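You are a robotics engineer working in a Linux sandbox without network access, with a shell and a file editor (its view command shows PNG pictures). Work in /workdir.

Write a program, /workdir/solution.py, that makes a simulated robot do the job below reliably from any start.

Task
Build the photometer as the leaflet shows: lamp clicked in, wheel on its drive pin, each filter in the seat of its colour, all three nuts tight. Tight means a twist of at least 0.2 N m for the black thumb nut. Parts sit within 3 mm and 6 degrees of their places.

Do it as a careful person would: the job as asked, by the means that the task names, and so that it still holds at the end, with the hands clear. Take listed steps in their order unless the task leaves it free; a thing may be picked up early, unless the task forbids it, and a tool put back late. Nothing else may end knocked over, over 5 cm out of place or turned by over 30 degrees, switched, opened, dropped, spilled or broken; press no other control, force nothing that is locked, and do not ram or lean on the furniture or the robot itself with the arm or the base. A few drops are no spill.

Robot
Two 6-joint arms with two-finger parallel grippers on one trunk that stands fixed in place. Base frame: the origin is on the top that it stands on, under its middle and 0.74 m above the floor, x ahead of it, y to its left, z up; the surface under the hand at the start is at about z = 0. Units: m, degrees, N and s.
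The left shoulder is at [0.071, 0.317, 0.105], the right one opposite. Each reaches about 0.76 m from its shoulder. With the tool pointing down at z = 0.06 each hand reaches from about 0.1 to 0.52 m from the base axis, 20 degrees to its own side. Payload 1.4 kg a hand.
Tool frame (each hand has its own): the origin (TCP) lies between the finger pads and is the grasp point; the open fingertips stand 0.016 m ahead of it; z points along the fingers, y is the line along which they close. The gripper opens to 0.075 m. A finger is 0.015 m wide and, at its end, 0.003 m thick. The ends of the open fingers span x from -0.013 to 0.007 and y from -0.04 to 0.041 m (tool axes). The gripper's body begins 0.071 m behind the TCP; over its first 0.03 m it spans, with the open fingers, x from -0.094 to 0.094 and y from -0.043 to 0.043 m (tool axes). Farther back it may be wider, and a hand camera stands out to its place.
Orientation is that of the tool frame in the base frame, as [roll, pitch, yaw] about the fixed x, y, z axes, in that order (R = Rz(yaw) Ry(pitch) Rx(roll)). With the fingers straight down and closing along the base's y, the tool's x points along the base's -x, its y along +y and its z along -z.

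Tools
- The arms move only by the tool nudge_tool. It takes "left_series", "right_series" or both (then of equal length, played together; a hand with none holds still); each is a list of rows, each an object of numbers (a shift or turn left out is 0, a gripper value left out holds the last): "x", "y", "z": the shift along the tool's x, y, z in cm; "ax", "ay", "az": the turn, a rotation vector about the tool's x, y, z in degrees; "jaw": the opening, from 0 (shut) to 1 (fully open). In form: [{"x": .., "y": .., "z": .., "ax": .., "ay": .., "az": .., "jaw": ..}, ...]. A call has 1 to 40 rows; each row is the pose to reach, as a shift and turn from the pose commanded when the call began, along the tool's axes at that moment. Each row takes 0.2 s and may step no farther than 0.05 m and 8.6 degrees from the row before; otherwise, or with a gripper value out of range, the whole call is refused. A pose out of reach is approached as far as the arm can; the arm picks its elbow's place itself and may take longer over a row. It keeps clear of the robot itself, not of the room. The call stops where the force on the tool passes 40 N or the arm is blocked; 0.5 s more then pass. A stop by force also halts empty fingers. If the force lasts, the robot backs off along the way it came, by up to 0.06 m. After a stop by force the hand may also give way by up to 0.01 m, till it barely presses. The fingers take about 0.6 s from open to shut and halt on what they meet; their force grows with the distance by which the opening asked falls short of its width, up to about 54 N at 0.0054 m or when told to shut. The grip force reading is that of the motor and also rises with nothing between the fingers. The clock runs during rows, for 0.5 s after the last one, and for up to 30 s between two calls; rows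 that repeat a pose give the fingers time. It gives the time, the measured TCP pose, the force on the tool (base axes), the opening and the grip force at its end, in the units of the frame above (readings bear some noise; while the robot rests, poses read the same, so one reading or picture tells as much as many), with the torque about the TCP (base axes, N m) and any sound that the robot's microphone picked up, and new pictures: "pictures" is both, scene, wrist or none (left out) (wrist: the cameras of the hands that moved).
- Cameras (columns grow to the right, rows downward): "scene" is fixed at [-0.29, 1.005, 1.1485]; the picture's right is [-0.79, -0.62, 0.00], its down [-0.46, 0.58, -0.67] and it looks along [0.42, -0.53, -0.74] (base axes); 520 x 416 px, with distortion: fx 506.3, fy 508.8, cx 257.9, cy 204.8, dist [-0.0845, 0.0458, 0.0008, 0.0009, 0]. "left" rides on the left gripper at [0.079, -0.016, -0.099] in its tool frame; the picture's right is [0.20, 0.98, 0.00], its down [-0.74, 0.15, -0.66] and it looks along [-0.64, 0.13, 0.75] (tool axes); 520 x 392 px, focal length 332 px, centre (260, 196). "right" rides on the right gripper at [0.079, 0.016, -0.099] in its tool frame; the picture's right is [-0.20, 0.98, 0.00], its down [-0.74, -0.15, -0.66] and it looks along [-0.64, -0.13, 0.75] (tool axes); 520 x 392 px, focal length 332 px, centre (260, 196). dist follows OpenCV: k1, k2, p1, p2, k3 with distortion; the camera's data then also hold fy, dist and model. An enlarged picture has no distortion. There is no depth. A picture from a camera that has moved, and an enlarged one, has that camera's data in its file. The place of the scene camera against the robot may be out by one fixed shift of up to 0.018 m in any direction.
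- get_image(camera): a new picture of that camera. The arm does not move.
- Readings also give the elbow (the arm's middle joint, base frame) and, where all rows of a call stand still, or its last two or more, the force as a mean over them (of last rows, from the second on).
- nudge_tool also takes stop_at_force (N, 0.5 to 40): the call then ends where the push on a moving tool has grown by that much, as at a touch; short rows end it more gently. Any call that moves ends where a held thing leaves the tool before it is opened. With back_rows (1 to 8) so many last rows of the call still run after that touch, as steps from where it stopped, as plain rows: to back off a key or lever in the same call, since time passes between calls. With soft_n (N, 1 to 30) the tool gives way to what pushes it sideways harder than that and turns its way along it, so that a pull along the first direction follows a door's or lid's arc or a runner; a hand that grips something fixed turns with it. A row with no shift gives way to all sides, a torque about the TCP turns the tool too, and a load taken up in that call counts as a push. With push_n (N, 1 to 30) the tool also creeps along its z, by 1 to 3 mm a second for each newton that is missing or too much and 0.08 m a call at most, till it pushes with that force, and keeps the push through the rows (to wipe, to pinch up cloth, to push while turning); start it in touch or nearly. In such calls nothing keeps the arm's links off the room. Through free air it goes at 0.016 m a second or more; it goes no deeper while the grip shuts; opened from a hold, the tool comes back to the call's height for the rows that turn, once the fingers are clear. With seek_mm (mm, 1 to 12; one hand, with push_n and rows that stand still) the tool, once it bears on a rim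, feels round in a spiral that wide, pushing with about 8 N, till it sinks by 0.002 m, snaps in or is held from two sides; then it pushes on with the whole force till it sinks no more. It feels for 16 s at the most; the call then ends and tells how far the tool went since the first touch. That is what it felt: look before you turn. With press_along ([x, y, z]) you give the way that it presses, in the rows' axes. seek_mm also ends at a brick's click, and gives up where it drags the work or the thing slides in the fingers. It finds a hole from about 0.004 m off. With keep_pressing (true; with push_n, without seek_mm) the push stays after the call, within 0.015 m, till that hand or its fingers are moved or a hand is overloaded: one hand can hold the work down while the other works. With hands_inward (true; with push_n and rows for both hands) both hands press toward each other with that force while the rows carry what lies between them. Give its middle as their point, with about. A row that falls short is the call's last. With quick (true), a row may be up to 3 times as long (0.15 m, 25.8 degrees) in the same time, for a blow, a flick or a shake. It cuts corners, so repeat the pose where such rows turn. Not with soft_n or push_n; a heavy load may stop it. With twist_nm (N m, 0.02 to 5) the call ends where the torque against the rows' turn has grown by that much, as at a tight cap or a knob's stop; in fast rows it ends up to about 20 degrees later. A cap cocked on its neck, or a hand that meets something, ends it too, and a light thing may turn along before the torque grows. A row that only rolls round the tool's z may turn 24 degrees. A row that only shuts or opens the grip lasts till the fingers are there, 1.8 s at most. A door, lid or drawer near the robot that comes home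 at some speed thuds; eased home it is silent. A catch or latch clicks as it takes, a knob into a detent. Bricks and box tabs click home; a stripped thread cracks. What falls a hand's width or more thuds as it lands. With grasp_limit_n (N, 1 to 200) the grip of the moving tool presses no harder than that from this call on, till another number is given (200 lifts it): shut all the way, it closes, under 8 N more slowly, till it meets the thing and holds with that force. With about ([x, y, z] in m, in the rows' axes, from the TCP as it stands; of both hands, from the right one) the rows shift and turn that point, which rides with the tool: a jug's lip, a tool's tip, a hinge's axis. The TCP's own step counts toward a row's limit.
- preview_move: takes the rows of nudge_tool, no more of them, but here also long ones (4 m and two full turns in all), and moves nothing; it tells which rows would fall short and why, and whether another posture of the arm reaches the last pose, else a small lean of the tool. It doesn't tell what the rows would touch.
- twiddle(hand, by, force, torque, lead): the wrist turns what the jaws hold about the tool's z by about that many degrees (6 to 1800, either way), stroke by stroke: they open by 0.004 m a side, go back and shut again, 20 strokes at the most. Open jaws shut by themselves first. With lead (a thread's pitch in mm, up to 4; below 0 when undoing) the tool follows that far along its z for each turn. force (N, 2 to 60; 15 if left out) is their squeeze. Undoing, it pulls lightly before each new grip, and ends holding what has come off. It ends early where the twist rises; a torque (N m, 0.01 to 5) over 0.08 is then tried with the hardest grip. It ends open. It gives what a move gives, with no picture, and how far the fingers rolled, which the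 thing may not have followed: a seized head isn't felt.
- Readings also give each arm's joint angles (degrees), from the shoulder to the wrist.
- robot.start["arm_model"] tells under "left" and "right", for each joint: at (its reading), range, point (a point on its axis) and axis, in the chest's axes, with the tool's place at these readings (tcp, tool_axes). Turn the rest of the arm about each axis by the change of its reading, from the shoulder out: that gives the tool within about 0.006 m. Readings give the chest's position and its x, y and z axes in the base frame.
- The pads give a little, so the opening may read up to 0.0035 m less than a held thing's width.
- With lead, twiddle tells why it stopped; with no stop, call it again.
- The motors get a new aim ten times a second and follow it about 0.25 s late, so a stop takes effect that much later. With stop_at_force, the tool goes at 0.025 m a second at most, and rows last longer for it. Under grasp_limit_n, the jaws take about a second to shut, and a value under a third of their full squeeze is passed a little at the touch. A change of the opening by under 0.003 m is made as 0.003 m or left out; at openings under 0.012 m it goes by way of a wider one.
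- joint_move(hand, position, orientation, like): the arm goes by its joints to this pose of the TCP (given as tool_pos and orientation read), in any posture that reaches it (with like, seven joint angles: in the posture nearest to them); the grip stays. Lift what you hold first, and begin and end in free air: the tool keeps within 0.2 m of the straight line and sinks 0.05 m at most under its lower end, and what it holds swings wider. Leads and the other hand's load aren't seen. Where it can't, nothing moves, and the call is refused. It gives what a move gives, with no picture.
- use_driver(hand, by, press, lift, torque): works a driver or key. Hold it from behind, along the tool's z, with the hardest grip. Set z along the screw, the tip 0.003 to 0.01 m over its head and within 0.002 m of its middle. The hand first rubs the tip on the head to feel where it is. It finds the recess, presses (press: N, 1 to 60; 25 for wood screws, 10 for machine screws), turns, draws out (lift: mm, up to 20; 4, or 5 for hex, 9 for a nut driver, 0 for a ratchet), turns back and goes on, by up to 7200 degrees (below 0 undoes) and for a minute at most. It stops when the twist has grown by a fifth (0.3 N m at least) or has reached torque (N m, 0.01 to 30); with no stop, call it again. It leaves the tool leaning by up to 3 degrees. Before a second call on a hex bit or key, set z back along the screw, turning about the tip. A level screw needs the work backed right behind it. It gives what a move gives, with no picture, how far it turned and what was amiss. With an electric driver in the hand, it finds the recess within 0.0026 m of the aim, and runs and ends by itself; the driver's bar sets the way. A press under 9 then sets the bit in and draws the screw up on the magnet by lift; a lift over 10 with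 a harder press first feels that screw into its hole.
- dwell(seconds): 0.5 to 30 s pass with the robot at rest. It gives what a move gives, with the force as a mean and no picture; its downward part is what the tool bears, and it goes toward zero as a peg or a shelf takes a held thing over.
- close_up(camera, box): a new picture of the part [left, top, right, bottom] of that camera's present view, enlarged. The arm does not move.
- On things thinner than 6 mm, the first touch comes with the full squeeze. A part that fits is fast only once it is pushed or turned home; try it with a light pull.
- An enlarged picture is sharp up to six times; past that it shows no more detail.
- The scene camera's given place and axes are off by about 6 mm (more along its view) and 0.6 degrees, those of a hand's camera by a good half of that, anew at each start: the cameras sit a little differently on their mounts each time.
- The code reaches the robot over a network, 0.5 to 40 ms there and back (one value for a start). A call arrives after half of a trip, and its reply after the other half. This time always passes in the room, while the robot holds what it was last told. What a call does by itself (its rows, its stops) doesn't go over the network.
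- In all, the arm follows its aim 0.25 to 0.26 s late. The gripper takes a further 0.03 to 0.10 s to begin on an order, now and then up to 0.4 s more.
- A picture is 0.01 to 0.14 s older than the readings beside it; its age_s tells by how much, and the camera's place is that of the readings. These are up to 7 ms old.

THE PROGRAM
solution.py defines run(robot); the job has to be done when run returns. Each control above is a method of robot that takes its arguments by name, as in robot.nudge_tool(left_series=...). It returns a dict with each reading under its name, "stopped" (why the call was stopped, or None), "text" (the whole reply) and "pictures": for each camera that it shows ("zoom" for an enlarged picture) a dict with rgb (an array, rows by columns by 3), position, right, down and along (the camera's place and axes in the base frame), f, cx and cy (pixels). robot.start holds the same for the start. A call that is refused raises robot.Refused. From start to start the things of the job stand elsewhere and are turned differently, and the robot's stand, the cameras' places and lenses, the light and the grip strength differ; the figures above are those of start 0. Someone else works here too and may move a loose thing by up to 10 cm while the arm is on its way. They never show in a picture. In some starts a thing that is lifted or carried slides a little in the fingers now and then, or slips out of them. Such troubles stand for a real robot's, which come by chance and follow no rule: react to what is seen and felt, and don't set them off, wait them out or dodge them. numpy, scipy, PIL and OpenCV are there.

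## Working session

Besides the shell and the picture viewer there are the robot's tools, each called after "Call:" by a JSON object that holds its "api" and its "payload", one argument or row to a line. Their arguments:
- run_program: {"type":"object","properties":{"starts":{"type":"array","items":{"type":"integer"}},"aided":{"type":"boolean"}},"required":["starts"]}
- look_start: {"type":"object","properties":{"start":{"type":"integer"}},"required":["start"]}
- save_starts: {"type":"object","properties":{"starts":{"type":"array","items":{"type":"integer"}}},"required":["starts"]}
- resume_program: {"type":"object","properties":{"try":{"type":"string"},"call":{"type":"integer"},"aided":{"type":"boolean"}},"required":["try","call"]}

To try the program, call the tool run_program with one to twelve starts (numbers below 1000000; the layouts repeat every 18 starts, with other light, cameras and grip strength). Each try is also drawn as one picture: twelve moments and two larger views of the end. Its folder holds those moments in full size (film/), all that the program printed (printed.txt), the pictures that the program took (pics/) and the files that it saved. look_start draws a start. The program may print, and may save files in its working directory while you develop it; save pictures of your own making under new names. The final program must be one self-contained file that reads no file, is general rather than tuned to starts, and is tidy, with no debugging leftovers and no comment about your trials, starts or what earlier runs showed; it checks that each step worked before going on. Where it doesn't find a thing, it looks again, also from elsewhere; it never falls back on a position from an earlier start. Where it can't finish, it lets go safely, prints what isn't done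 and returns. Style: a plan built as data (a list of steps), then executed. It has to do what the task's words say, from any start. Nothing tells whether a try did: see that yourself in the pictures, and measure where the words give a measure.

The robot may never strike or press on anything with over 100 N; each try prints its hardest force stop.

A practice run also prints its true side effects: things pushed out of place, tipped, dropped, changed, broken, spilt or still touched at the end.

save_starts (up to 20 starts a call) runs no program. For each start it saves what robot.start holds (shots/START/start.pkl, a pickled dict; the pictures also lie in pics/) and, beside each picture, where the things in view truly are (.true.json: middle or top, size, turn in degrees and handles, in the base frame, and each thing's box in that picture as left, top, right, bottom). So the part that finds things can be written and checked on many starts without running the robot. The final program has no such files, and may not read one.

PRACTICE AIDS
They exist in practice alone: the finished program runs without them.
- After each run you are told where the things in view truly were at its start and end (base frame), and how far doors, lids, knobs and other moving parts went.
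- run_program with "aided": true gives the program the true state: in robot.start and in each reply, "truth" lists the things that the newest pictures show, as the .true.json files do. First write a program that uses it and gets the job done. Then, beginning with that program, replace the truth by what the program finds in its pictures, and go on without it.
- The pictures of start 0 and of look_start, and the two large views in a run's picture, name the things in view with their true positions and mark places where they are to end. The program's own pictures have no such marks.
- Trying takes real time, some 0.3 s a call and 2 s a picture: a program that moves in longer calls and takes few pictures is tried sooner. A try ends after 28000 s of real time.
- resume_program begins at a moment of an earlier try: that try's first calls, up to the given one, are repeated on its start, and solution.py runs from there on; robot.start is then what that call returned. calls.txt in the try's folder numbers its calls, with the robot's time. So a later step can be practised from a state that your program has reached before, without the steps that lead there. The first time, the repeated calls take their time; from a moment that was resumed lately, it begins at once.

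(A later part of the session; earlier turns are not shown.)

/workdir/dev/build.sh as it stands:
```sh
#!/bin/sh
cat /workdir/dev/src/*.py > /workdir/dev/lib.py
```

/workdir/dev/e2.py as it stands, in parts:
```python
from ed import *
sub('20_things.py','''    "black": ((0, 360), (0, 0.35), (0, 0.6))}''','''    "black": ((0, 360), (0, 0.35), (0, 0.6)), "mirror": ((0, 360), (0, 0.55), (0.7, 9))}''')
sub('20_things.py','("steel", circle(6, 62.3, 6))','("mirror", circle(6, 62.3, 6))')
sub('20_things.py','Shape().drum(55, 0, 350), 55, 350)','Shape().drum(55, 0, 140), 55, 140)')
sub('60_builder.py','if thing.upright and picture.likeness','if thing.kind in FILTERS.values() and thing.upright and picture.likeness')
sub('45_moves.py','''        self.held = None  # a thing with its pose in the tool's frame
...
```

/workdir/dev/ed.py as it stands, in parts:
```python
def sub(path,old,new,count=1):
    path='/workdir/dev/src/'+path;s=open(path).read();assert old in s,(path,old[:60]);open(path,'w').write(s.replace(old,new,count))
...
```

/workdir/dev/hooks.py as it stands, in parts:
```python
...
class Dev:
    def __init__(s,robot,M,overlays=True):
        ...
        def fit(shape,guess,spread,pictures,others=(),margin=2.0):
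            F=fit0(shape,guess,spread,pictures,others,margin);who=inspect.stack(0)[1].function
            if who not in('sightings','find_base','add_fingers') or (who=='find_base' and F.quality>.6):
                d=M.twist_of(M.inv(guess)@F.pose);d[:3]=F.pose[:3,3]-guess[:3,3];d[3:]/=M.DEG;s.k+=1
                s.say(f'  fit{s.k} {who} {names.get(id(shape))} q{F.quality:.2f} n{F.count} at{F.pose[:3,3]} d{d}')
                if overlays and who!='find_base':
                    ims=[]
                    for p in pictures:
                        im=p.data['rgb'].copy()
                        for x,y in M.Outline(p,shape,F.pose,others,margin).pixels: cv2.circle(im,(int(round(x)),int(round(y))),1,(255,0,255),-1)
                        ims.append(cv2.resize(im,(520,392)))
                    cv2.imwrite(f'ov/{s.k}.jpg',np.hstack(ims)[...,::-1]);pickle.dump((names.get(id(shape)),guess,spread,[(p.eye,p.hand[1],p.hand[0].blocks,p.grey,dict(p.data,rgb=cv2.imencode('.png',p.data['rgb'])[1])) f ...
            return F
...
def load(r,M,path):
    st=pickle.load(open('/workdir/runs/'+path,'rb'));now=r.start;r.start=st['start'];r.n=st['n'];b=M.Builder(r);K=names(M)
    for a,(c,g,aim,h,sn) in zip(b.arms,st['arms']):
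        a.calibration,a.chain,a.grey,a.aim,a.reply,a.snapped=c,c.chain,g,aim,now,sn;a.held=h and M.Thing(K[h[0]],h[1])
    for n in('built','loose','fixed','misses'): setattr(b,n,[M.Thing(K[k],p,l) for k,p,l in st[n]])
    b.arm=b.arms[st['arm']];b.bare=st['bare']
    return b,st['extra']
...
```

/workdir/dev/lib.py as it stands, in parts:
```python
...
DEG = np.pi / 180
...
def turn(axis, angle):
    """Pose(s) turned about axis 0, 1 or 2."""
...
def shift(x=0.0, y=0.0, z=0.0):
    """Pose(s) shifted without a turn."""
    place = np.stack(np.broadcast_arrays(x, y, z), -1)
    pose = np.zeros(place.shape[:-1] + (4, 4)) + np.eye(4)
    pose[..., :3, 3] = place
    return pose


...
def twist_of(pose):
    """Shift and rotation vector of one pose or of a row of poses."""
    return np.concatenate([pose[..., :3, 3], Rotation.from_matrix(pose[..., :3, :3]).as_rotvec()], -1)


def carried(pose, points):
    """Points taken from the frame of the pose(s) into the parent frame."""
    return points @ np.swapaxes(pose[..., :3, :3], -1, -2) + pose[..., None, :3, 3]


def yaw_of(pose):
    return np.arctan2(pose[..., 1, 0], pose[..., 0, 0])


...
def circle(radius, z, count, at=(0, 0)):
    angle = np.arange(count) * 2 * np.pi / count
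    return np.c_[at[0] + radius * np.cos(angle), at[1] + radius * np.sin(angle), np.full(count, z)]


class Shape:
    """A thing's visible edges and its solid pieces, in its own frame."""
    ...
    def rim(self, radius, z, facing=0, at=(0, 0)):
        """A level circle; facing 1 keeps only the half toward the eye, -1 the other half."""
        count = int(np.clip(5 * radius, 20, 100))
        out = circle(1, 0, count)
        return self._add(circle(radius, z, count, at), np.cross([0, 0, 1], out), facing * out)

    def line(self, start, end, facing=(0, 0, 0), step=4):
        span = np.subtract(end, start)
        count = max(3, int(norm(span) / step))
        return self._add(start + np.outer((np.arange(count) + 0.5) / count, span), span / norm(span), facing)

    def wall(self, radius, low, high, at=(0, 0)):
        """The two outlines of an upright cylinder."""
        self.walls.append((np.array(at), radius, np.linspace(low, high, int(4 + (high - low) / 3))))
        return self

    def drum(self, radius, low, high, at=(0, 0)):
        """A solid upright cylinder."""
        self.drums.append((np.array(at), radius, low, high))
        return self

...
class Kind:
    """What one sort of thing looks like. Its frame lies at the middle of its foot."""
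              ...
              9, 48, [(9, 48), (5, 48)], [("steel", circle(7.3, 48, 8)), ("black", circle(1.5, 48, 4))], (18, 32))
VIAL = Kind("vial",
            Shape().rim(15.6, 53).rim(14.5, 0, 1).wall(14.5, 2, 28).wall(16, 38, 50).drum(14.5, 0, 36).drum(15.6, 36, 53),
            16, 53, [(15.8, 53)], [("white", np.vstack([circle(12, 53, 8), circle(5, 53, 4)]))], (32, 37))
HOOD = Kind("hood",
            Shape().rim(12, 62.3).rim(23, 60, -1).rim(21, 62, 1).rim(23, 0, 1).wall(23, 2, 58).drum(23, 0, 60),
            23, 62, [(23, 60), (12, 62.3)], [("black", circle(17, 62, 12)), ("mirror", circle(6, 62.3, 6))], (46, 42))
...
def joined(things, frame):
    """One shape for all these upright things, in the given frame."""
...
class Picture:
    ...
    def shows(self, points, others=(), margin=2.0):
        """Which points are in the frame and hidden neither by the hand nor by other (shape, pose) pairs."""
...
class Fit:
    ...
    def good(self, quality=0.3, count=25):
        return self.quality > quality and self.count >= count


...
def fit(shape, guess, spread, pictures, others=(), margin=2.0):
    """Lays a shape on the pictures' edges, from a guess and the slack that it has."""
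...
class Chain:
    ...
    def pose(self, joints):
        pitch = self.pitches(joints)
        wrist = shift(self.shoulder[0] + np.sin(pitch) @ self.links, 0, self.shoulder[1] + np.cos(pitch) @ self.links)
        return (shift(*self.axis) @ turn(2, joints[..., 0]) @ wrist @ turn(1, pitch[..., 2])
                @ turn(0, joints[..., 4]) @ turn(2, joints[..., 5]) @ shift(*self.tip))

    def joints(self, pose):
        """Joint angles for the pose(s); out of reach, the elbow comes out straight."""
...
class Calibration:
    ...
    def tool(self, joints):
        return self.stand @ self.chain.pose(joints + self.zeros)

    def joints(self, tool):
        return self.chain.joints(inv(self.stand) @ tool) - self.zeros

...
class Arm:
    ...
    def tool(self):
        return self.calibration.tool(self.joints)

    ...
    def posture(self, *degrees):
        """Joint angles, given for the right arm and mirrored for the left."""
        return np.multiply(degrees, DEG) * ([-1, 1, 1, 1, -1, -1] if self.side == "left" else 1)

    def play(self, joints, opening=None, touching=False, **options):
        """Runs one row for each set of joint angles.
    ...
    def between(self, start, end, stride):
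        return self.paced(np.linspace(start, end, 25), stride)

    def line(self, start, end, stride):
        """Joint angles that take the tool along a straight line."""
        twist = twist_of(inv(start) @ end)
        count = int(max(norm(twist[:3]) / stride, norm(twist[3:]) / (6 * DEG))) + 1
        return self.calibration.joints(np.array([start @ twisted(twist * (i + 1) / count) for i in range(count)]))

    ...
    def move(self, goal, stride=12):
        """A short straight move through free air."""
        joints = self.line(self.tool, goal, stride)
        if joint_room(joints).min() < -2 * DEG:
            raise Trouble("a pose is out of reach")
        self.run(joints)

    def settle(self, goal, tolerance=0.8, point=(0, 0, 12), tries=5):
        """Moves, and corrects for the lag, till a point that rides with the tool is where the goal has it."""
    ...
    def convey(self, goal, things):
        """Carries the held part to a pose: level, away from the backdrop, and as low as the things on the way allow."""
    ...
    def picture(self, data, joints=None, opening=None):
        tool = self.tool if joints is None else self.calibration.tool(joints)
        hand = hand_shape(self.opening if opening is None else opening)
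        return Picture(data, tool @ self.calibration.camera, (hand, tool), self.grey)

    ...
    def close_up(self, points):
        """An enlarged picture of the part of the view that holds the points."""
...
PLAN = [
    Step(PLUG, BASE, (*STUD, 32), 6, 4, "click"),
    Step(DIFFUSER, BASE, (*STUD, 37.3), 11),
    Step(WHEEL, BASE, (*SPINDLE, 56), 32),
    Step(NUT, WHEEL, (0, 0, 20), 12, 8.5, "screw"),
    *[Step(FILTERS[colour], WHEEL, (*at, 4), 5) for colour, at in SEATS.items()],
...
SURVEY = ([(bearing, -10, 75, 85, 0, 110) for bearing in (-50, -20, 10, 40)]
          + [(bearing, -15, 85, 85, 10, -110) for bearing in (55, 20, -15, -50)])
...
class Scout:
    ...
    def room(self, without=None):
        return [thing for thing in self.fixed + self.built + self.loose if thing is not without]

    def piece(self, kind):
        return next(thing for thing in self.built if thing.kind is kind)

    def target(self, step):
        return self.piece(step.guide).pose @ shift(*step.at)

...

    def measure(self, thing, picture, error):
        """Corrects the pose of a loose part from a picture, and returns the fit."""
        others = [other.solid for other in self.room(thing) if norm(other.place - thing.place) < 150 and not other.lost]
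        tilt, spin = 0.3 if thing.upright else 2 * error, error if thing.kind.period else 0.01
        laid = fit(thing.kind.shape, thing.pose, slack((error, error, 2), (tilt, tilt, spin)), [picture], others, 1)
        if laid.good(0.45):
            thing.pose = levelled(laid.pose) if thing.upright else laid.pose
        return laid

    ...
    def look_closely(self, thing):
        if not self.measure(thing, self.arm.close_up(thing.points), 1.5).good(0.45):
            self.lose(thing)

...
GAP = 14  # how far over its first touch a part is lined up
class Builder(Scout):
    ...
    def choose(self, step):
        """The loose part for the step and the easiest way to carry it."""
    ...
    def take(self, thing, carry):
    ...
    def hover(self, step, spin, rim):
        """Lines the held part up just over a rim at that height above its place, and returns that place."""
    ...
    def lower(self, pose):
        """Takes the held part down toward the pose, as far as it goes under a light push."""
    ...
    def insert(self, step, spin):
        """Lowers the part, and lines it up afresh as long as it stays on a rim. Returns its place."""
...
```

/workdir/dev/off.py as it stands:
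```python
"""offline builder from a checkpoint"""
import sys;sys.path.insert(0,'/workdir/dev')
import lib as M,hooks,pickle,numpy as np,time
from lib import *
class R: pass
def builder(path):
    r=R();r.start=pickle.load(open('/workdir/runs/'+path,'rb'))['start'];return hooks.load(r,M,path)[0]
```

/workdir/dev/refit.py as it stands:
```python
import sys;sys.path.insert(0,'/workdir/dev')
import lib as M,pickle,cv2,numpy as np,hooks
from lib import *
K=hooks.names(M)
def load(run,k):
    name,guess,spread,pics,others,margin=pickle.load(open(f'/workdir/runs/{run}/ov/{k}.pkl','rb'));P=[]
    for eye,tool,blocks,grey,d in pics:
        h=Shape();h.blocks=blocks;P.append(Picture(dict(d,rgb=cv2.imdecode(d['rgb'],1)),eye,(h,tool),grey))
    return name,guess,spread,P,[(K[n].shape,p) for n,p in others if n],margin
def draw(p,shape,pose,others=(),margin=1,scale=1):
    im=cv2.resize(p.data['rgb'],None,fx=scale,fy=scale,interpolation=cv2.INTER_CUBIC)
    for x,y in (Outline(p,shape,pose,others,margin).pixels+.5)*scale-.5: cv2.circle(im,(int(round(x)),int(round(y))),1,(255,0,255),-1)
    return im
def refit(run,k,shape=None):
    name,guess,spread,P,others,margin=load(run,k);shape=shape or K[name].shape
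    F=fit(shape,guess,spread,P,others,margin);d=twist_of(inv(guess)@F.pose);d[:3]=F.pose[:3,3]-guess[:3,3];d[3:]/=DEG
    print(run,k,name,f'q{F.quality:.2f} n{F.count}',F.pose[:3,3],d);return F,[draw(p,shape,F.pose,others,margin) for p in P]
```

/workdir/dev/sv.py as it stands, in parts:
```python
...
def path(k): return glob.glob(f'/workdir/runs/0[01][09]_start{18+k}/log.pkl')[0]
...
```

View /workdir/v/a.png

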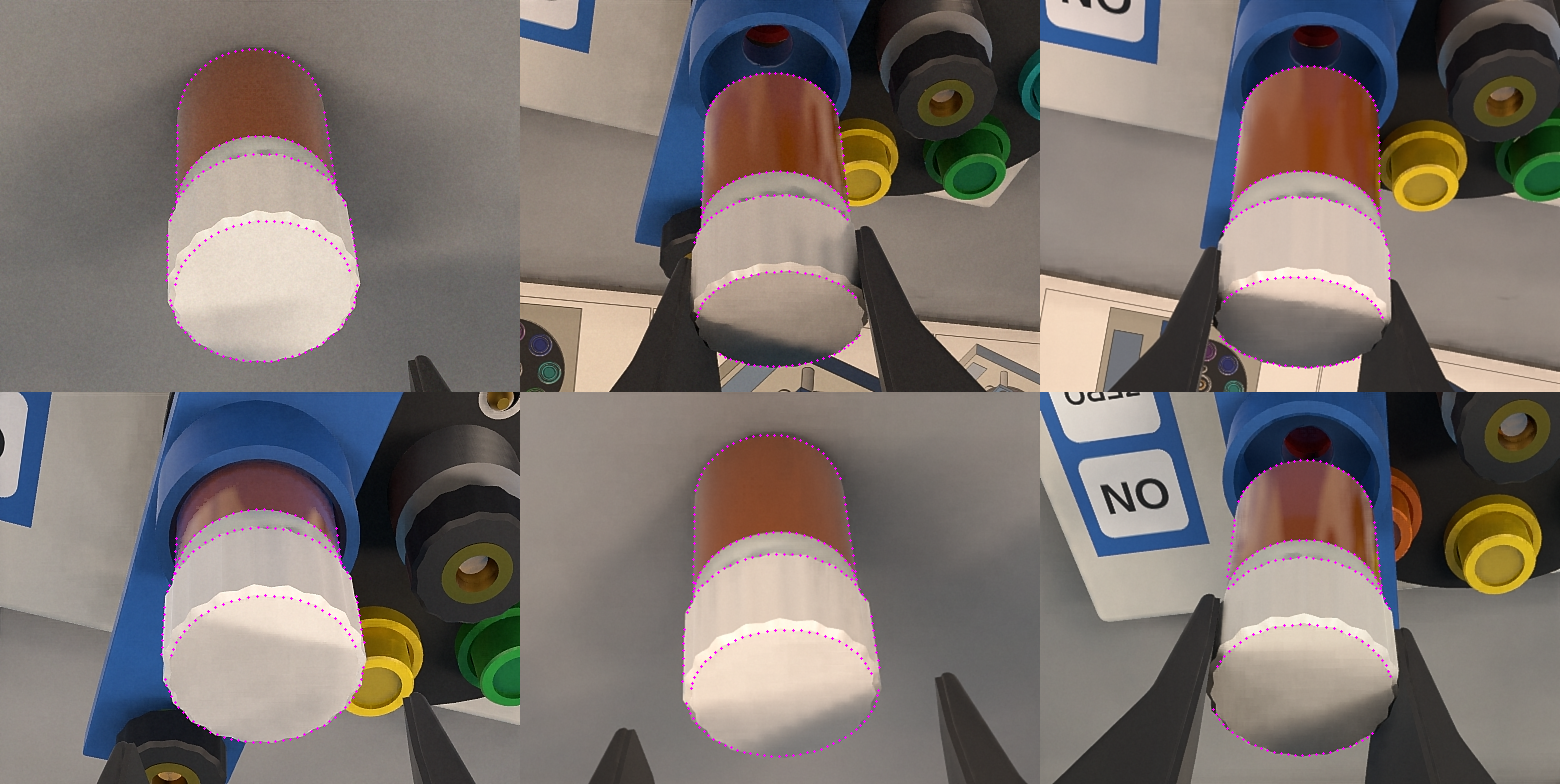

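```bash
cd /workdir/runs; cat > ../dev/ins.py <<'E'
"""insertion summary: ins.py run step"""
import sys,re
for run in sys.argv[2:]:
    L=open(f'/workdir/runs/{run}/log.txt').read().split('\n');on=False;print('==',run);buf=[]
    def fl(l): return re.sub(r'\s+',' ',re.sub(r"\{'stop_at.*?\}",'',l))[:118]
    for i,l in enumerate(L):
        if l.startswith('STEP'): on=l.split()[1]==sys.argv[1]
        if on and ('lower<insert' in l) and 'lower<insert' not in L[i-1]:
            pre=[x for x in L[max(0,i-9):i] if 'fit' in x][-2:];j=i
            while 'lower<' in L[j]: j+=1
            for x in pre+[L[i-1]]+L[i:j]+L[j:j+2]: print(fl(x))
            print()
E
python3 ../dev/ins.py 14 027_start42 027_start41
```

```text
== 027_start42
 fit213 line_up bridge q0.85 n274 at[275.4 236.3 108.7] d[-0. 0. -0. 0. -0. 0.]
 fit214 see_guide None q0.90 n106 at[275.1 253.1 0.6] d[-0.3 -1.5 0.6 0.7 0.6 0.5]
#599 815s l run<move 2 p[282. 230.8 133.2] F[-1.6 1.5 -2.8] T[-0.01, 0.0, -0.07] o35.7 
#600 816s l lower<insert 8 p[282.5 230.4 129.7] F[-1.9 0.6 -2.6] T[-0.04, 0.0, -0.02] o36.0 stopped in row 5 (left han
 fit215 line_up bridge q0.84 n275 at[274.3 234.1 99.8] d[-0.5 0.1 0.5 -1.4 0. -0.4]
 fit216 see_guide None q0.93 n58 at[275.4 251.9 -0.2] d[ 0. -2.7 -0.2 -0. 0.1 -0.3]

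 fit220 line_up bridge q0.83 n274 at[276.5 236.3 108.2] d[-0. -0. -0. 0. 0. -0.]
 fit221 see_guide None q0.87 n96 at[275.8 253.2 -0.1] d[ 0.4 -1.3 -0.1 -0.1 -0.4 -0. ]
#613 825s l run<move 2 p[284.9 232.8 132.4] F[ 1.4 0.7 -1.2] T[-0.07, 0.0, -0.05] o35.7 
#614 827s l lower<insert 8 p[282.9 232.9 116.2] F[-4.2 0.4 0.5] T[0.03, -0.07, 0.01] o36.0 stopped in row 8 (left hand
 fit222 line_up bridge q0.84 n245 at[274.8 235.9 86.5] d[-0.1 -0.1 0.2 -0.2 -0.2 -0.1]
 fit223 see_guide None q0.94 n55 at[275.7 253.2 0.5] d[ 0.3 -1.4 0.5 0.2 -0.1 0.3]

 fit227 line_up bridge q0.83 n276 at[275.7 235.4 108.1] d[ 0. 0. 0. -0. 0. -0.1]
 fit228 see_guide None q0.88 n102 at[275.4 252.4 0.1] d[ 0. -2.2 0.1 -0.3 -1.1 -0.6]
#625 835s l run<move 2 p[284. 233.3 132.4] F[0.6 1.5 0.9] T[0.07, 0.01, -0.03] o36.0 
#626 836s l lower<insert 7 p[283.7 233.4 126.1] F[-2. 1.9 1.5] T[0.04, 0.2, 0.01] o36.3 stopped in row 5 (left hand): 
 fit229 line_up bridge q0.84 n276 at[274.7 235.1 97.2] d[-0.8 -1.1 0.7 -2.8 -4.3 -1.8]
 fit230 see_guide None q0.84 n40 at[275.5 254.6 1.1] d[ 0.1 -0. 1.1 -1.4 0.2 0.9]

 fit234 line_up bridge q0.82 n275 at[274.7 236.3 106.7] d[ 0. -0.1 -0. 0. -0. -0. ]
 fit235 see_guide None q0.90 n102 at[276.2 253.2 -0.1] d[ 0.7 -1.4 -0.1 -1.1 -0.7 -0.8]
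#637 843s l run<move 2 p[286.2 232.6 132.5] F[ 1.9 -1.5 1.2] T[0.1, -0.03, 0.05] o36.0 
#638 845s l lower<insert 8 p[283.2 232.5 126.7] F[-1. 2.2 -1.1] T[-0.04, 0.14, 0.04] o36.3 stopped in row 5 (left hand
 fit236 line_up bridge q0.83 n275 at[274.3 235.1 97.7] d[-0.3 -0.6 0.2 -1. -2.4 -1. ]
 fit237 see_guide None q0.68 n43 at[275.3 254.9 0.2] d[-0.1 0.3 0.2 0.1 0. -0.1]

 fit241 line_up bridge q0.85 n277 at[275.7 235.6 108.2] d[ 0. 0. 0. -0. 0. -0.1]
 fit242 see_guide None q0.88 n70 at[275.9 252.9 -0.1] d[ 0.5 -1.7 -0.1 -0.7 -0.1 -0.6]
#650 852s l run<move 2 p[284.8 230.5 132.5] F[ 2.6 -0.8 0.7] T[0.07, 0.01, 0.01] o36.3 
#651 855s l lower<insert 8 p[282.9 230.2 109.2] F[ 3.8 -1. 11.9] T[0.13, 0.72, -0.02] o36.0 
 fit243 line_up bridge q0.80 n239 at[275.3 235.1 80.1] d[ 0.3 -0.1 0.2 1. 0. 0.1]
 fit244 see_guide None q0.95 n56 at[275.5 252.7 0. ] d[ 0.1 -1.8 0. 0.3 -0.1 0.1]

== 027_start41
 fit223 line_up bridge q0.82 n273 at[ 316.5 -121.8 108.3] d[ 0. -0. 0.1 0.1 -0.1 0. ]
 fit224 see_guide None q0.83 n77 at[ 319.2 -102.7 0.5] d[-1.7 2.2 0.5 -0.5 0.2 0.4]
#604 870s r run<move 2 p[ 330.7 -107.8 132.4] F[2.8 1.6 1.3] T[0.02, 0.02, -0.02] o36.2 
#605 872s r lower<insert 7 p[ 330.9 -109.6 115.9] F[ 1.3 1.3 15.4] T[-0.07, 0.22, -0.01] o36.2 
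 fit225 line_up bridge q0.78 n252 at[ 318.6 -123.8 85.2] d[ 0. 0.2 0.2 -0.1 -0.6 -0.1]
 fit226 see_guide None q0.94 n153 at[ 319.6 -105. -0.8] d[-1.3 -0.1 -0.8 -0.3 0. -0. ]

 fit229 line_up bridge q0.81 n273 at[ 320.3 -122.4 108.3] d[ 0. 0. -0. 0. -0.1 -0. ]
 fit230 see_guide None q0.92 n80 at[ 319.3 -103.7 0.3] d[-1.6 1.3 0.3 -0.3 0.2 0.3]
#616 878s r run<move 2 p[ 331.8 -107.9 133.4] F[ 3.8 1.4 -0.3] T[-0.01, -0.01, 0.05] o36.2 
#617 880s r lower<insert 7 p[ 330.6 -109.2 115.9] F[ 1.4 1.4 14.3] T[-0.09, 0.31, -0.02] o36.0 
 fit231 line_up bridge q0.80 n251 at[ 318.5 -123.4 85.3] d[-0.1 -0. 0.3 0.4 -0.2 0.1]
 fit232 see_guide None q0.94 n155 at[ 319.5 -104.2 -0.6] d[-1.4 0.8 -0.6 -0.2 0.1 -0. ]

 fit236 line_up bridge q0.83 n271 at[ 319.3 -121.6 108.2] d[ 0. 0. 0.1 0.1 -0.1 0. ]
 fit237 see_guide None q0.94 n78 at[ 319.3 -103.8 -0.1] d[-1.6 1.2 -0.1 -0.3 0.2 0.2]
#627 887s r run<move 2 p[ 331.5 -107.9 133. ] F[4. 3.6 1.2] T[0.04, 0.07, 0.0] o36.0 
#628 889s r lower<insert 8 p[ 331.7 -108.1 110.9] F[3.3 2.5 5.2] T[-0.02, 0.1, -0.02] o36.0 
 fit238 line_up bridge q0.80 n243 at[ 319.7 -122.6 80.4] d[-0. -0.1 0.1 0. -0.1 0.2]
 fit239 see_guide None q0.95 n154 at[ 319.9 -104.5 0.3] d[-1. 0.4 0.3 -0. 0.1 0. ]
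```

```bash
cd /workdir; grep -h "checkpoint 14_0" runs/027_start4{1,2}/log.txt; cd dev; python3 - <<'E'
from ed import *
between('20_things.py','VIAL = Kind','HOOD = Kind','''VIAL = Kind("vial",
            Shape().rim(15.7, 52.1).rim(14.5, 29.85, 1).rim(14.5, 1.8, 1).wall(14.5, 3, 28).wall(16, 38, 50)
            .drum(14.5, 0, 37).drum(15.6, 37, 52.1),
            16, 53, [(15.7, 52.1)], [("white", np.vstack([circle(12, 53, 8), circle(5, 53, 4)]))], (32, 37))
''')
sub('60_builder.py','def measure(self, thing, picture, error):','def measure(self, thing, picture, error, quality=0.45):')
sub('60_builder.py','''        if laid.good(0.45):
            thing.pose''','''        if laid.good(quality):
            thing.pose''')
sub('60_builder.py','self.arm.close_up(thing.points), 1.5).good(0.45)','self.arm.close_up(thing.points), 1.5, 0.33).good(0.33)')
E
sed -i "s/names.get(id(shape))} q/names.get(id(shape),'guide')} q/" hooks.py; sh build.sh; cat > ../solution.py <<'E'
import sys;sys.path.insert(0,'/workdir/dev')
import lib as M,hooks
from lib import *
def run(robot):
    r=hooks.Dev(robot,M);b,_=hooks.load(r,M,'027_start41/ck/14_0.pkl');step=PLAN[14]
    thing,carry=b.choose(step);b.take(thing,carry);arm=b.arm;spin=carry.spin
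    arm.convey(shift(z=step.travel+GAP)@b.target(step)@turn(2,spin),b.room())
    def tr(tag):
        o=r.get_image(camera=arm.side)
        for t in o.get('truth') or []:
            if 'bridge' in t['name']: print(tag,t['centre'],t['yaw'],t['tilt'],t['foot_top_z'],'F',round(arm.push),'m',(arm.tool@arm.held.pose)[:3,3])
    for k,(dx,dy,da) in enumerate([(1.2,0,0),(0,1.2,0),(0,0,1),(-1.2,0,0),(0,-1.2,0),(0,0,-1),(0,0,0),(.8,.8,.6),(-.8,.8,-.6),(0,0,0)]):
        place=b.hover(step,spin,20)@shift(dx,dy)@turn(2,da*DEG);arm.settle(shift(z=23)@place@inv(arm.held.pose),.7,arm.held.place,2)
        b.lower(place);tr(f'{k} lowered')
        h=(arm.tool@arm.held.pose)[2,3]-place[2,3]
        if h>2.5:
            n=24;a=np.arange(1,n+1)*2*np.pi/8;rad=np.minimum(2.5,np.minimum(np.arange(1,n+1)*.5,np.arange(n)[::-1]*.7))
            rows=shift(z=h-7)@place@shift(rad*np.cos(a),rad*np.sin(a))@turn(2,rad*.5*DEG*np.sin(a*2/3))@inv(arm.held.pose)
            arm.play(arm.calibration.joints(rows),touching=True);tr('   wiggled')
E
```

```text
== checkpoint 14_0 call 583 t=845 wall=1256
== checkpoint 14_0 call 579 t=791 wall=1196
```

Call:
{"api": "resume_program", "payload": {
  "try": "027_start41",
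  "call": 583,
  "aided": true
}}

```text
start 41: the program ran to its end; ended at 1020 s after 169 calls; force stops 0; side effects: ph bridge is still touched; picture: runs/028_start41/film.png
truly, at the start (base frame, m): white lamp diffuser middle [0.285, -0.37, 0.011], turned -75.0 degrees; filter wheel middle [0.381, 0.118, 0.01], turned 11.0 degrees; red colour filter middle [0.201, 0.12, 0.012], turned -85.0 degrees; orange colour filter middle [0.145, 0.165, 0.012], turned -85.0 degrees; yellow colour filter middle [0.192, 0.219, 0.012], turned -85.0 degrees; green colour filter middle [0.154, 0.065, 0.012], turned -85.0 degrees; teal colour filter middle [0.14, 0.214, 0.012], turned -85.0 degrees; blue colour filter middle [0.206, 0.07, 0.012], turned -85.0 degrees; purple colour filter middle [0.149, 0.115, 0.012], turned -85.0 degrees; white colour filter middle [0.197, 0.169, 0.012], turned -85.0 degrees; spacer tube middle [0.298, -0.419, 0.028], turned -75.0 degrees; spacer tube middle [0.311, -0.467, 0.028], turned -75.0 degrees; blue vial bridge middle [0.441, -0.344, 0.012], turned -12.0 degrees; brown standard vial middle [0.536, -0.397, 0.027], turned -100.0 degrees; black sensor hood middle [0.45, 0.313, 0.031], turned -89.0 degrees; brass lamp plug middle [0.222, -0.335, 0.012], turned -75.0 degrees
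truly, at the end (base frame, m): white lamp diffuser middle [0.335, -0.117, 0.044], turned 154.0 degrees; filter wheel middle [0.334, -0.07, 0.066], turned -90.0 degrees; red colour filter middle [0.334, -0.118, 0.068], turned 104.0 degrees; orange colour filter middle [0.367, -0.104, 0.068], turned -76.0 degrees; yellow colour filter middle [0.382, -0.071, 0.068], turned -76.0 degrees; green colour filter middle [0.368, -0.036, 0.068], turned -96.0 degrees; teal colour filter middle [0.335, -0.022, 0.068], turned 114.0 degrees; blue colour filter middle [0.301, -0.035, 0.068], turned -106.0 degrees; purple colour filter middle [0.286, -0.07, 0.068], turned 126.0 degrees; white colour filter middle [0.3, -0.104, 0.068], turned -116.0 degrees; spacer tube middle [0.268, -0.118, 0.056], turned -35.0 degrees; spacer tube middle [0.4, -0.117, 0.056], turned -16.0 degrees; blue vial bridge middle [0.334, -0.119, 0.098], turned 90.0 degrees; black sensor hood middle [0.45, 0.313, 0.031], turned -89.0 degrees; black thumb nut middle [0.335, -0.07, 0.084], turned 174.0 degrees; black thumb nut middle [0.248, -0.432, 0.012], turned -75.0 degrees
0 lowered [0.335, -0.117, 0.097] 90.0 1 [0.083, 0.11] F 11 m [ 319.7 -122.1   83.8]
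   wiggled [0.336, -0.117, 0.092] 90.0 0 [0.08, 0.105] F 3 m [ 320.2 -121.    80. ]
1 lowered [0.334, -0.118, 0.098] 90.0 1 [0.086, 0.11] F 14 m [ 318.4 -122.1   85.1]
   wiggled [0.335, -0.118, 0.092] 90.0 1 [0.08, 0.104] F -1 m [ 319.2 -121.3   80.2]
2 lowered [0.335, -0.119, 0.109] 91.0 3 [0.092, 0.125] F -3 m [ 320.  -122.5   95.6]
   wiggled [0.336, -0.118, 0.1] 90.0 4 [0.082, 0.117] F 1 m [ 320.9 -122.8   87.3]
3 lowered [0.334, -0.12, 0.112] 90.0 1 [0.099, 0.124] F -1 m [ 318.1 -123.7   99.3]
   wiggled [0.334, -0.12, 0.111] 90.0 1 [0.097, 0.124] F 13 m [ 318.4 -123.4   97.4]
4 lowered [0.335, -0.117, 0.092] 90.0 0 [0.08, 0.105] F 2 m [ 320.  -121.6   80.4]
5 lowered [0.334, -0.118, 0.095] 89.0 3 [0.08, 0.111] F 15 m [ 319.3 -123.7   81.5]
6 lowered [0.334, -0.119, 0.098] 90.0 1 [0.086, 0.11] F 15 m [ 318.2 -123.1   85. ]
   wiggled [0.336, -0.118, 0.092] 89.0 0 [0.08, 0.104] F 4 m [ 320.4 -121.6   80.2]
7 lowered [0.333, -0.118, 0.112] 91.0 0 [0.1, 0.124] F -1 m [ 317.9 -122.3   99.7]
   wiggled [0.336, -0.118, 0.105] 91.0 1 [0.092, 0.117] F -2 m [ 320.7 -121.3   92.8]
8 lowered [0.334, -0.119, 0.111] 90.0 1 [0.099, 0.124] F -3 m [ 318.3 -122.1   99.6]
   wiggled [0.336, -0.117, 0.104] 89.0 0 [0.092, 0.116] F -1 m [ 320.  -120.9   92.2]
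9 lowered [0.334, -0.119, 0.098] 90.0 1 [0.086, 0.111] F 15 m [ 317.7 -122.5   85.3]
   wiggled [0.334, -0.119, 0.098] 90.0 0 [0.086, 0.11] F 13 m [ 317.8 -122.5   84.9]
```

```bash
cd /workdir; cat > solution.py <<'E'
import sys;sys.path.insert(0,'/workdir/dev')
import lib as M,hooks,pickle
from lib import *
def run(robot):
    r=hooks.Dev(robot,M,False);b,_=hooks.load(r,M,'027_start41/ck/14_0.pkl');step=PLAN[14]
    thing,carry=b.choose(step);b.take(thing,carry);arm=b.arm;spin=carry.spin
    arm.convey(shift(z=step.travel+GAP)@b.target(step)@turn(2,spin),b.room())
    rng=np.random.default_rng(1);P0=shift(z=32)@b.target(step)@turn(2,spin);log=[]
    play0=arm.play
    def play(joints,*a,**k):
        q0=arm.joints;ok=play0(joints,*a,**k);log.append((q0,np.array(joints),arm.joints,np.r_[arm.reply['right_wrist_force'],arm.reply['right_ft_torque']],k));return ok
    arm.play=play
    def miss(place):
        T=arm.tool@arm.held.pose;return np.r_[T[:2,3]-place[:2,3],yaw_of(inv(place)@T)/DEG]
    res={}
    for k in range(36):
        place=P0@shift(*rng.normal(0,1,2));tool=lambda g:shift(z=g)@place@inv(arm.held.pose);n0=r.n;S='ABC'[k%3]
        arm.move(shift(*rng.normal(0,1.5,2))@tool(14),6)
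        if S=='A':
            arm.settle(tool(8),1.5,arm.held.place,2);arm.move(tool(5),4);arm.settle(tool(3),.9,arm.held.place,3)
        elif S=='B':
            for g in(10,7,4): arm.move(tool(g),4)
        else:
            for g in(11,8,5.5,3): arm.move(tool(g),1)
        m0=miss(place);rows=arm.line(arm.tool,tool(-4),4);arm.play([*rows,rows[-1]],stop_at_force=16)
        res.setdefault(S,[]).append(np.r_[m0,miss(place),r.n-n0])
    for S,v in res.items():
        v=np.array(v);print(S,'mean',np.round(v.mean(0),2).tolist(),'sd',np.round(v.std(0),2).tolist(),'rms',round(float(np.sqrt((v[:,3:5]**2).sum(1).mean())),2))
    pickle.dump((log,arm.chain),open('log.pkl','wb'))
E
```

```text
(no output)
```

Call:
{"api": "resume_program", "payload": {
  "try": "027_start41",
  "call": 583
}}

```text
start 41: the program ran to its end; ended at 1133 s after 228 calls; force stops 0; side effects: ph bridge is still touched; picture: runs/029_start41/film.png
truly, at the start (base frame, m): white lamp diffuser middle [0.285, -0.37, 0.011], turned -75.0 degrees; filter wheel middle [0.381, 0.118, 0.01], turned 11.0 degrees; red colour filter middle [0.201, 0.12, 0.012], turned -85.0 degrees; orange colour filter middle [0.145, 0.165, 0.012], turned -85.0 degrees; yellow colour filter middle [0.192, 0.219, 0.012], turned -85.0 degrees; green colour filter middle [0.154, 0.065, 0.012], turned -85.0 degrees; teal colour filter middle [0.14, 0.214, 0.012], turned -85.0 degrees; blue colour filter middle [0.206, 0.07, 0.012], turned -85.0 degrees; purple colour filter middle [0.149, 0.115, 0.012], turned -85.0 degrees; white colour filter middle [0.197, 0.169, 0.012], turned -85.0 degrees; spacer tube middle [0.298, -0.419, 0.028], turned -75.0 degrees; spacer tube middle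 [0.311, -0.467, 0.028], turned -75.0 degrees; blue vial bridge middle [0.441, -0.344, 0.012], turned -12.0 degrees; brown standard vial middle [0.536, -0.397, 0.027], turned -100.0 degrees; black sensor hood middle [0.45, 0.313, 0.031], turned -89.0 degrees; brass lamp plug middle [0.222, -0.335, 0.012], turned -75.0 degrees
truly, at the end (base frame, m): white lamp diffuser middle [0.335, -0.117, 0.044], turned 154.0 degrees; filter wheel middle [0.334, -0.07, 0.066], turned -90.0 degrees; red colour filter middle [0.334, -0.118, 0.068], turned 104.0 degrees; orange colour filter middle [0.367, -0.104, 0.068], turned -76.0 degrees; yellow colour filter middle [0.382, -0.071, 0.068], turned -76.0 degrees; green colour filter middle [0.368, -0.036, 0.068], turned -96.0 degrees; teal colour filter middle [0.335, -0.022, 0.068], turned 114.0 degrees; blue colour filter middle [0.301, -0.035, 0.068], turned -106.0 degrees; purple colour filter middle [0.286, -0.07, 0.068], turned 126.0 degrees; white colour filter middle [0.3, -0.104, 0.068], turned -116.0 degrees; spacer tube middle [0.268, -0.118, 0.056], turned -35.0 degrees; spacer tube middle [0.4, -0.117, 0.056], turned -16.0 degrees; blue vial bridge middle [0.334, -0.12, 0.12], turned 89.0 degrees; brown standard vial middle [0.536, -0.397, 0.027], turned -100.0 degrees; black sensor hood middle [0.45, 0.313, 0.031], turned -89.0 degrees; black thumb nut middle [0.335, -0.07, 0.084], turned 174.0 degrees
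A mean [0.41, 0.21, -0.07, -0.33, -0.11, -0.01, 7.0] sd [0.69, 0.62, 0.15, 0.86, 0.66, 0.15, 1.08] rms 1.14
B mean [-0.46, -0.14, 0.05, 0.19, 0.18, 0.02, 5.0] sd [0.65, 0.8, 0.18, 0.36, 0.43, 0.21, 0.0] rms 0.62
C mean [-0.03, 0.29, 0.08, 0.04, -0.38, -0.03, 6.0] sd [0.51, 0.51, 0.18, 0.38, 0.49, 0.19, 0.0] rms 0.73
```

```bash
cd /workdir/dev; export OMP_NUM_THREADS=1; cat > x4.py <<'E'
from refit import *
import refit,re,glob,sys
from off import builder
for run in sys.argv[1:]:
    L=open(f'../runs/{run}/log.txt').read().split('\n');res={};cur=None
    for j,l in enumerate(L):
        if l.startswith('STEP'): cur=tuple(map(int,l.split()[1:3]));b=builder(f'{run}/ck/{cur[0]}_{cur[1]}.pkl') if cur[0]>=12 else None
        m=re.match(r'  fit(\d+) see_guide',l)
        if m and cur[0]>=12 and 'see_guide' not in L[j-1] and len(res.get(cur[0],[]))<8:
            name,guess,spread,P,others,margin=load(run,m[1]);step=PLAN[cur[0]];part=others[-1];g=b.piece(step.guide);row=[]
            for group in([g],b.built):
                F=fit(joined(group,g.pose),g.pose,spread,P,[t.solid for t in b.built if t not in group]+[part],1.5)
                d=twist_of(inv(g.pose@shift(*step.at)@shift(z=8))@F.pose@shift(*step.at)@shift(z=8));row.append(np.r_[d[:3],d[3:]/DEG,F.quality,F.count])
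            res.setdefault(cur[0],[]).append(row)
    for i,v in res.items():
        v=np.array(v);v=v[v[:,0,7]>20]
        if len(v)>1: print(run[-2:],i,len(v),'diff',(v[:,1]-v[:,0]).mean(0)[:6],'sd1',v[:,0].std(0)[:6],'sd2',v[:,1].std(0)[:6],'n',v[:,0,7].mean().round(),'q',v[:,1,6].min().round(2))
E
(python3 x4.py 027_start37 027_start38 027_start41 > /tmp/a.txt 2>&1 & python3 x4.py 027_start42 027_start44 > /tmp/b.txt 2>&1; wait); cat /tmp/a.txt /tmp/b.txt
```

```text
37 12 4 diff [ 0.3  0.1 -0.3  0.4 -0.1 -0. ] sd1 [0.5 0.4 0.5 0.1 0.  0.1] sd2 [0.5 0.3 0.4 0.2 0.1 0.1] n 179.0 q 0.88
37 13 4 diff [ 0.  -0.4  0.3  0.   0.  -0.1] sd1 [0.1 0.1 0.2 0.1 0.2 0. ] sd2 [0.1 0.3 0.4 0.1 0.1 0.1] n 272.0 q 0.8
37 14 4 diff [ 0.4 -0.5  0.4  0.1  0.1 -0. ] sd1 [0.2 0.7 0.2 0.3 0.2 0. ] sd2 [0.4 0.3 0.2 0.1 0.3 0.1] n 145.0 q 0.81
37 15 8 diff [ 0.2 -0.4 -0.   0.4 -0.2 -0.3] sd1 [1.2 0.9 0.7 0.4 0.1 0.1] sd2 [0.9 0.8 1.  0.2 0.1 0.2] n 44.0 q 0.8
37 16 8 diff [-1.4 -0.4 -0.   0.4 -0.5 -0.1] sd1 [2.2 0.4 0.3 0.1 0.3 0.2] sd2 [1.  0.4 0.6 0.3 0.2 0.2] n 130.0 q 0.76
37 17 8 diff [ 0.2  1.3 -0.5  0.2 -0.2  0.2] sd1 [0.5 0.3 0.5 0.1 0.2 0.2] sd2 [0.4 0.4 0.2 0.3 0.1 0.3] n 221.0 q 0.77
37 18 7 diff [ 1.1  1.   0.8 -0.3  0.   0.5] sd1 [0.3 0.7 0.7 0.1 0.2 0.5] sd2 [0.5 0.2 0.3 0.2 0.1 0.1] n 90.0 q 0.79
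38 12 4 diff [-0.1 -0.3  0.5  0.1 -0.1 -0. ] sd1 [0.4 0.5 0.6 0.3 0.3 0.1] sd2 [0.8 0.5 0.4 0.1 0.1 0.1] n 70.0 q 0.75
38 13 4 diff [-0.2 -0.9  0.5  0.  -0.1 -0.1] sd1 [0.1 0.4 0.1 0.2 0.1 0.1] sd2 [0.1 0.4 0.1 0.1 0.1 0.1] n 262.0 q 0.77
38 14 7 diff [-0.1 -0.8  0.7  0.1 -0.1 -0.2] sd1 [0.4 0.5 0.8 0.1 0.2 0.1] sd2 [0.3 0.4 0.8 0.1 0.2 0.1] n 114.0 q 0.75
38 15 8 diff [-1.2 -0.5  1.  -0.4 -0.2  0. ] sd1 [1.  0.7 0.5 0.4 0.3 0.2] sd2 [0.3 0.3 0.2 0.1 0.1 0.4] n 45.0 q 0.78
38 16 8 diff [-0.7 -0.6  0.5 -0.  -0.3 -0.2] sd1 [0.9 0.6 0.3 0.2 0.2 0.2] sd2 [0.3 0.7 0.4 0.2 0.1 0.4] n 135.0 q 0.76
38 17 8 diff [-0.8  0.6  1.2 -0.   0.2  0.5] sd1 [0.5 0.3 0.4 0.1 0.1 0.1] sd2 [0.5 0.3 0.4 0.1 0.1 0.1] n 262.0 q 0.78
38 18 8 diff [-0.7 -0.8 -0.7 -0.   0.4  1.4] sd1 [0.5 2.1 2.1 0.1 0.4 0.2] sd2 [0.5 0.6 0.7 0.3 0.3 0.2] n 86.0 q 0.74
41 12 4 diff [ 0.1 -0.1 -0.   0.4 -0.1 -0. ] sd1 [0.7 0.5 0.3 0.1 0.1 0.1] sd2 [0.7 0.5 0.2 0.2 0.1 0.1] n 190.0 q 0.91
41 13 4 diff [-0.  -0.4  0.2  0.   0.   0. ] sd1 [0.3 0.1 0.4 0.1 0.1 0. ] sd2 [0.3 0.1 0.3 0.1 0.1 0. ] n 272.0 q 0.82
41 14 8 diff [ 0.  -0.4  0.8 -0.  -0.1 -0. ] sd1 [0.6 0.8 0.4 0.4 0.3 0.2] sd2 [0.7 0.4 0.6 0.1 0.1 0.1] n 92.0 q 0.79
41 15 8 diff [-0.6 -0.2 -0.   0.1 -0.3 -0.1] sd1 [1.4 0.2 0.6 0.4 0.1 0.1] sd2 [1.  0.3 0.2 0.2 0.2 0.1] n 74.0 q 0.83
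41 16 8 diff [-1.5 -0.5  1.  -0.1 -0.4 -0.1] sd1 [1.9 0.1 0.1 0.1 0.3 0.2] sd2 [0.6 0.2 0.3 0.1 0.  0.3] n 130.0 q 0.78
41 17 8 diff [-0.  -0.2 -0.2 -0.2  0.3 -0. ] sd1 [0.4 0.3 0.3 0.1 0.1 0.3] sd2 [0.4 0.3 0.2 0.  0.1 0.1] n 244.0 q 0.79
41 18 3 diff [ 0.5  1.4  1.6 -0.2  0.2  0.9] sd1 [0.2 0.  0.7 0.1 0.  0.2] sd2 [0.3 0.8 1.1 0.4 0.2 0.2] n 40.0 q 0.76
42 12 4 diff [-0.5 -0.5  0.7  0.5 -0.2 -0. ] sd1 [0.5 0.4 0.4 0.1 0.1 0.2] sd2 [0.5 0.4 0.4 0.1 0.1 0.1] n 166.0 q 0.92
42 13 4 diff [-0.2 -0.5  0.4  0.  -0.2  0. ] sd1 [0.2 0.5 0.2 0.2 0.2 0.1] sd2 [0.2 0.4 0.3 0.1 0.2 0.1] n 229.0 q 0.81
42 14 8 diff [-0.3 -0.  -0.1 -0.1 -0.1 -0. ] sd1 [0.8 0.5 0.2 0.3 0.5 0.3] sd2 [0.5 0.2 0.2 0.3 0.3 0.2] n 96.0 q 0.72
42 15 8 diff [-1.1 -0.5  0.1  0.1 -0.5  0.1] sd1 [1.4 0.5 0.9 0.3 0.2 0.2] sd2 [1.3 0.2 0.3 0.1 0.1 0.2] n 71.0 q 0.81
42 16 8 diff [-1.4 -0.4  0.3  0.1 -0.5  0.2] sd1 [1.5 0.5 0.4 0.1 0.2 0.2] sd2 [1.  0.3 0.2 0.  0.1 0.2] n 101.0 q 0.77
42 17 7 diff [-0.3 -0.8  1.4 -0.  -0.7  0.1] sd1 [0.8 2.3 3.8 0.1 0.3 0.1] sd2 [0.6 0.2 0.2 0.  0.1 0.1] n 205.0 q 0.83
42 18 3 diff [-0.  -0.  -0.1  0.1 -0.5  0.1] sd1 [0.5 0.7 0.8 0.1 0.1 0.1] sd2 [0.6 0.5 0.1 0.2 0.  0.2] n 125.0 q 0.84
44 12 4 diff [-0.1 -0.1  0.4  0.2  0.1 -0. ] sd1 [0.3 0.1 0.3 0.1 0.1 0. ] sd2 [0.4 0.1 0.3 0.1 0.  0. ] n 210.0 q 0.91
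44 13 4 diff [-0.   0.2 -0.3  0.2  0.1 -0. ] sd1 [0.4 0.4 0.2 0.1 0.  0. ] sd2 [0.4 0.2 0.3 0.1 0.  0.1] n 288.0 q 0.8
44 14 8 diff [-0.1 -0.   1.2 -0.3 -0.1 -0.1] sd1 [0.5 0.5 0.3 0.1 0.  0.2] sd2 [0.4 0.5 0.7 0.1 0.2 0.2] n 74.0 q 0.79
44 15 8 diff [-0.2  0.  -0.3  0.1 -0.4 -0.3] sd1 [0.9 0.7 0.6 0.2 0.1 0.2] sd2 [1.  0.4 0.2 0.1 0.2 0.2] n 83.0 q 0.78
44 16 8 diff [-1.  -0.1  0.1  0.  -0.4  0. ] sd1 [1.6 0.6 0.2 0.1 0.3 0.3] sd2 [0.7 0.2 0.4 0.2 0.2 0.3] n 100.0 q 0.71
44 17 4 diff [ 0.2  1.  -0.5  0.3 -0.2  0.3] sd1 [0.3 0.1 0.1 0.1 0.1 0.2] sd2 [0.3 0.1 0.1 0.  0.1 0.1] n 226.0 q 0.68
44 18 2 diff [ 0.1  1.4 -0.8  0.1 -0.4 -0.2] sd1 [0.1 0.6 0.5 0.  0.  0. ] sd2 [0.1 0.4 0.3 0.3 0.  0.2] n 46.0 q 0.81
```

```bash
cd /workdir/dev; export OMP_NUM_THREADS=1; cat > x5.py <<'E'
from off import *
import cv2
b=builder('027_start46/ck/0_0.pkl');print([(t.kind.name,t.place) for t in b.loose if t.lost])
G=np.stack(np.meshgrid(np.arange(-150,701,5.),np.arange(850,-851,-5.),20.,indexing='ij'),-1)[:,:,0]
def cover(stops):
    best=np.zeros(G.shape[:2]);cnt=np.zeros(G.shape[:2])
    for arm in b.arms:
        for s in stops:
            p=arm.picture(arm.robot.start['pictures'][arm.side],arm.posture(*s),75);P=G.reshape(-1,3)
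            ok=p.shows(P,margin=6).reshape(G.shape[:2])&(carried(inv(p.eye),P)[:,2].reshape(G.shape[:2])>0);d=norm(G-p.eye[:3,3],axis=2);cnt+=ok*(d<600);best=np.maximum(best,ok*(300/d))
    im=cv2.applyColorMap(np.uint8(np.clip(cnt,0,4)*63),cv2.COLORMAP_VIRIDIS)[::-1];im=cv2.resize(im,None,fx=2,fy=2,interpolation=0)
    T=pickle.load(open('truth.pkl','rb'))
    for k in T:
        for t in T[k]:
            x,y=1000*np.array(t['centre'][:2]);cv2.circle(im,(int((850-y)/2.5),int((700-x)/2.5)),1,(0,0,255),-1)
    for y in(300,-300): cv2.circle(im,(int((850-y)/2.5),int((700-60)/2.5)),22,(255,255,255),1)
    return im
S2=SURVEY[:4]+SURVEY[4:]+[(-85,-15,85,85,10,-110)]
S3=[(-50,-10,75,85,0,110),(-20,-10,75,85,0,110),(10,-10,75,85,0,110),(40,-10,75,85,0,110),(55,-15,85,85,10,-110),(20,-15,85,85,10,-110),(-15,-15,85,85,10,-110),(-50,-15,85,85,10,-110),(-80,-15,85,85,0,0)]
cv2.imwrite('../v/a.png',np.vstack([cover(SURVEY),cover(S2),cover(S3)]))
E
python3 x5.py
```

```text
[('vial', array([0., 0., 0.]))]
```

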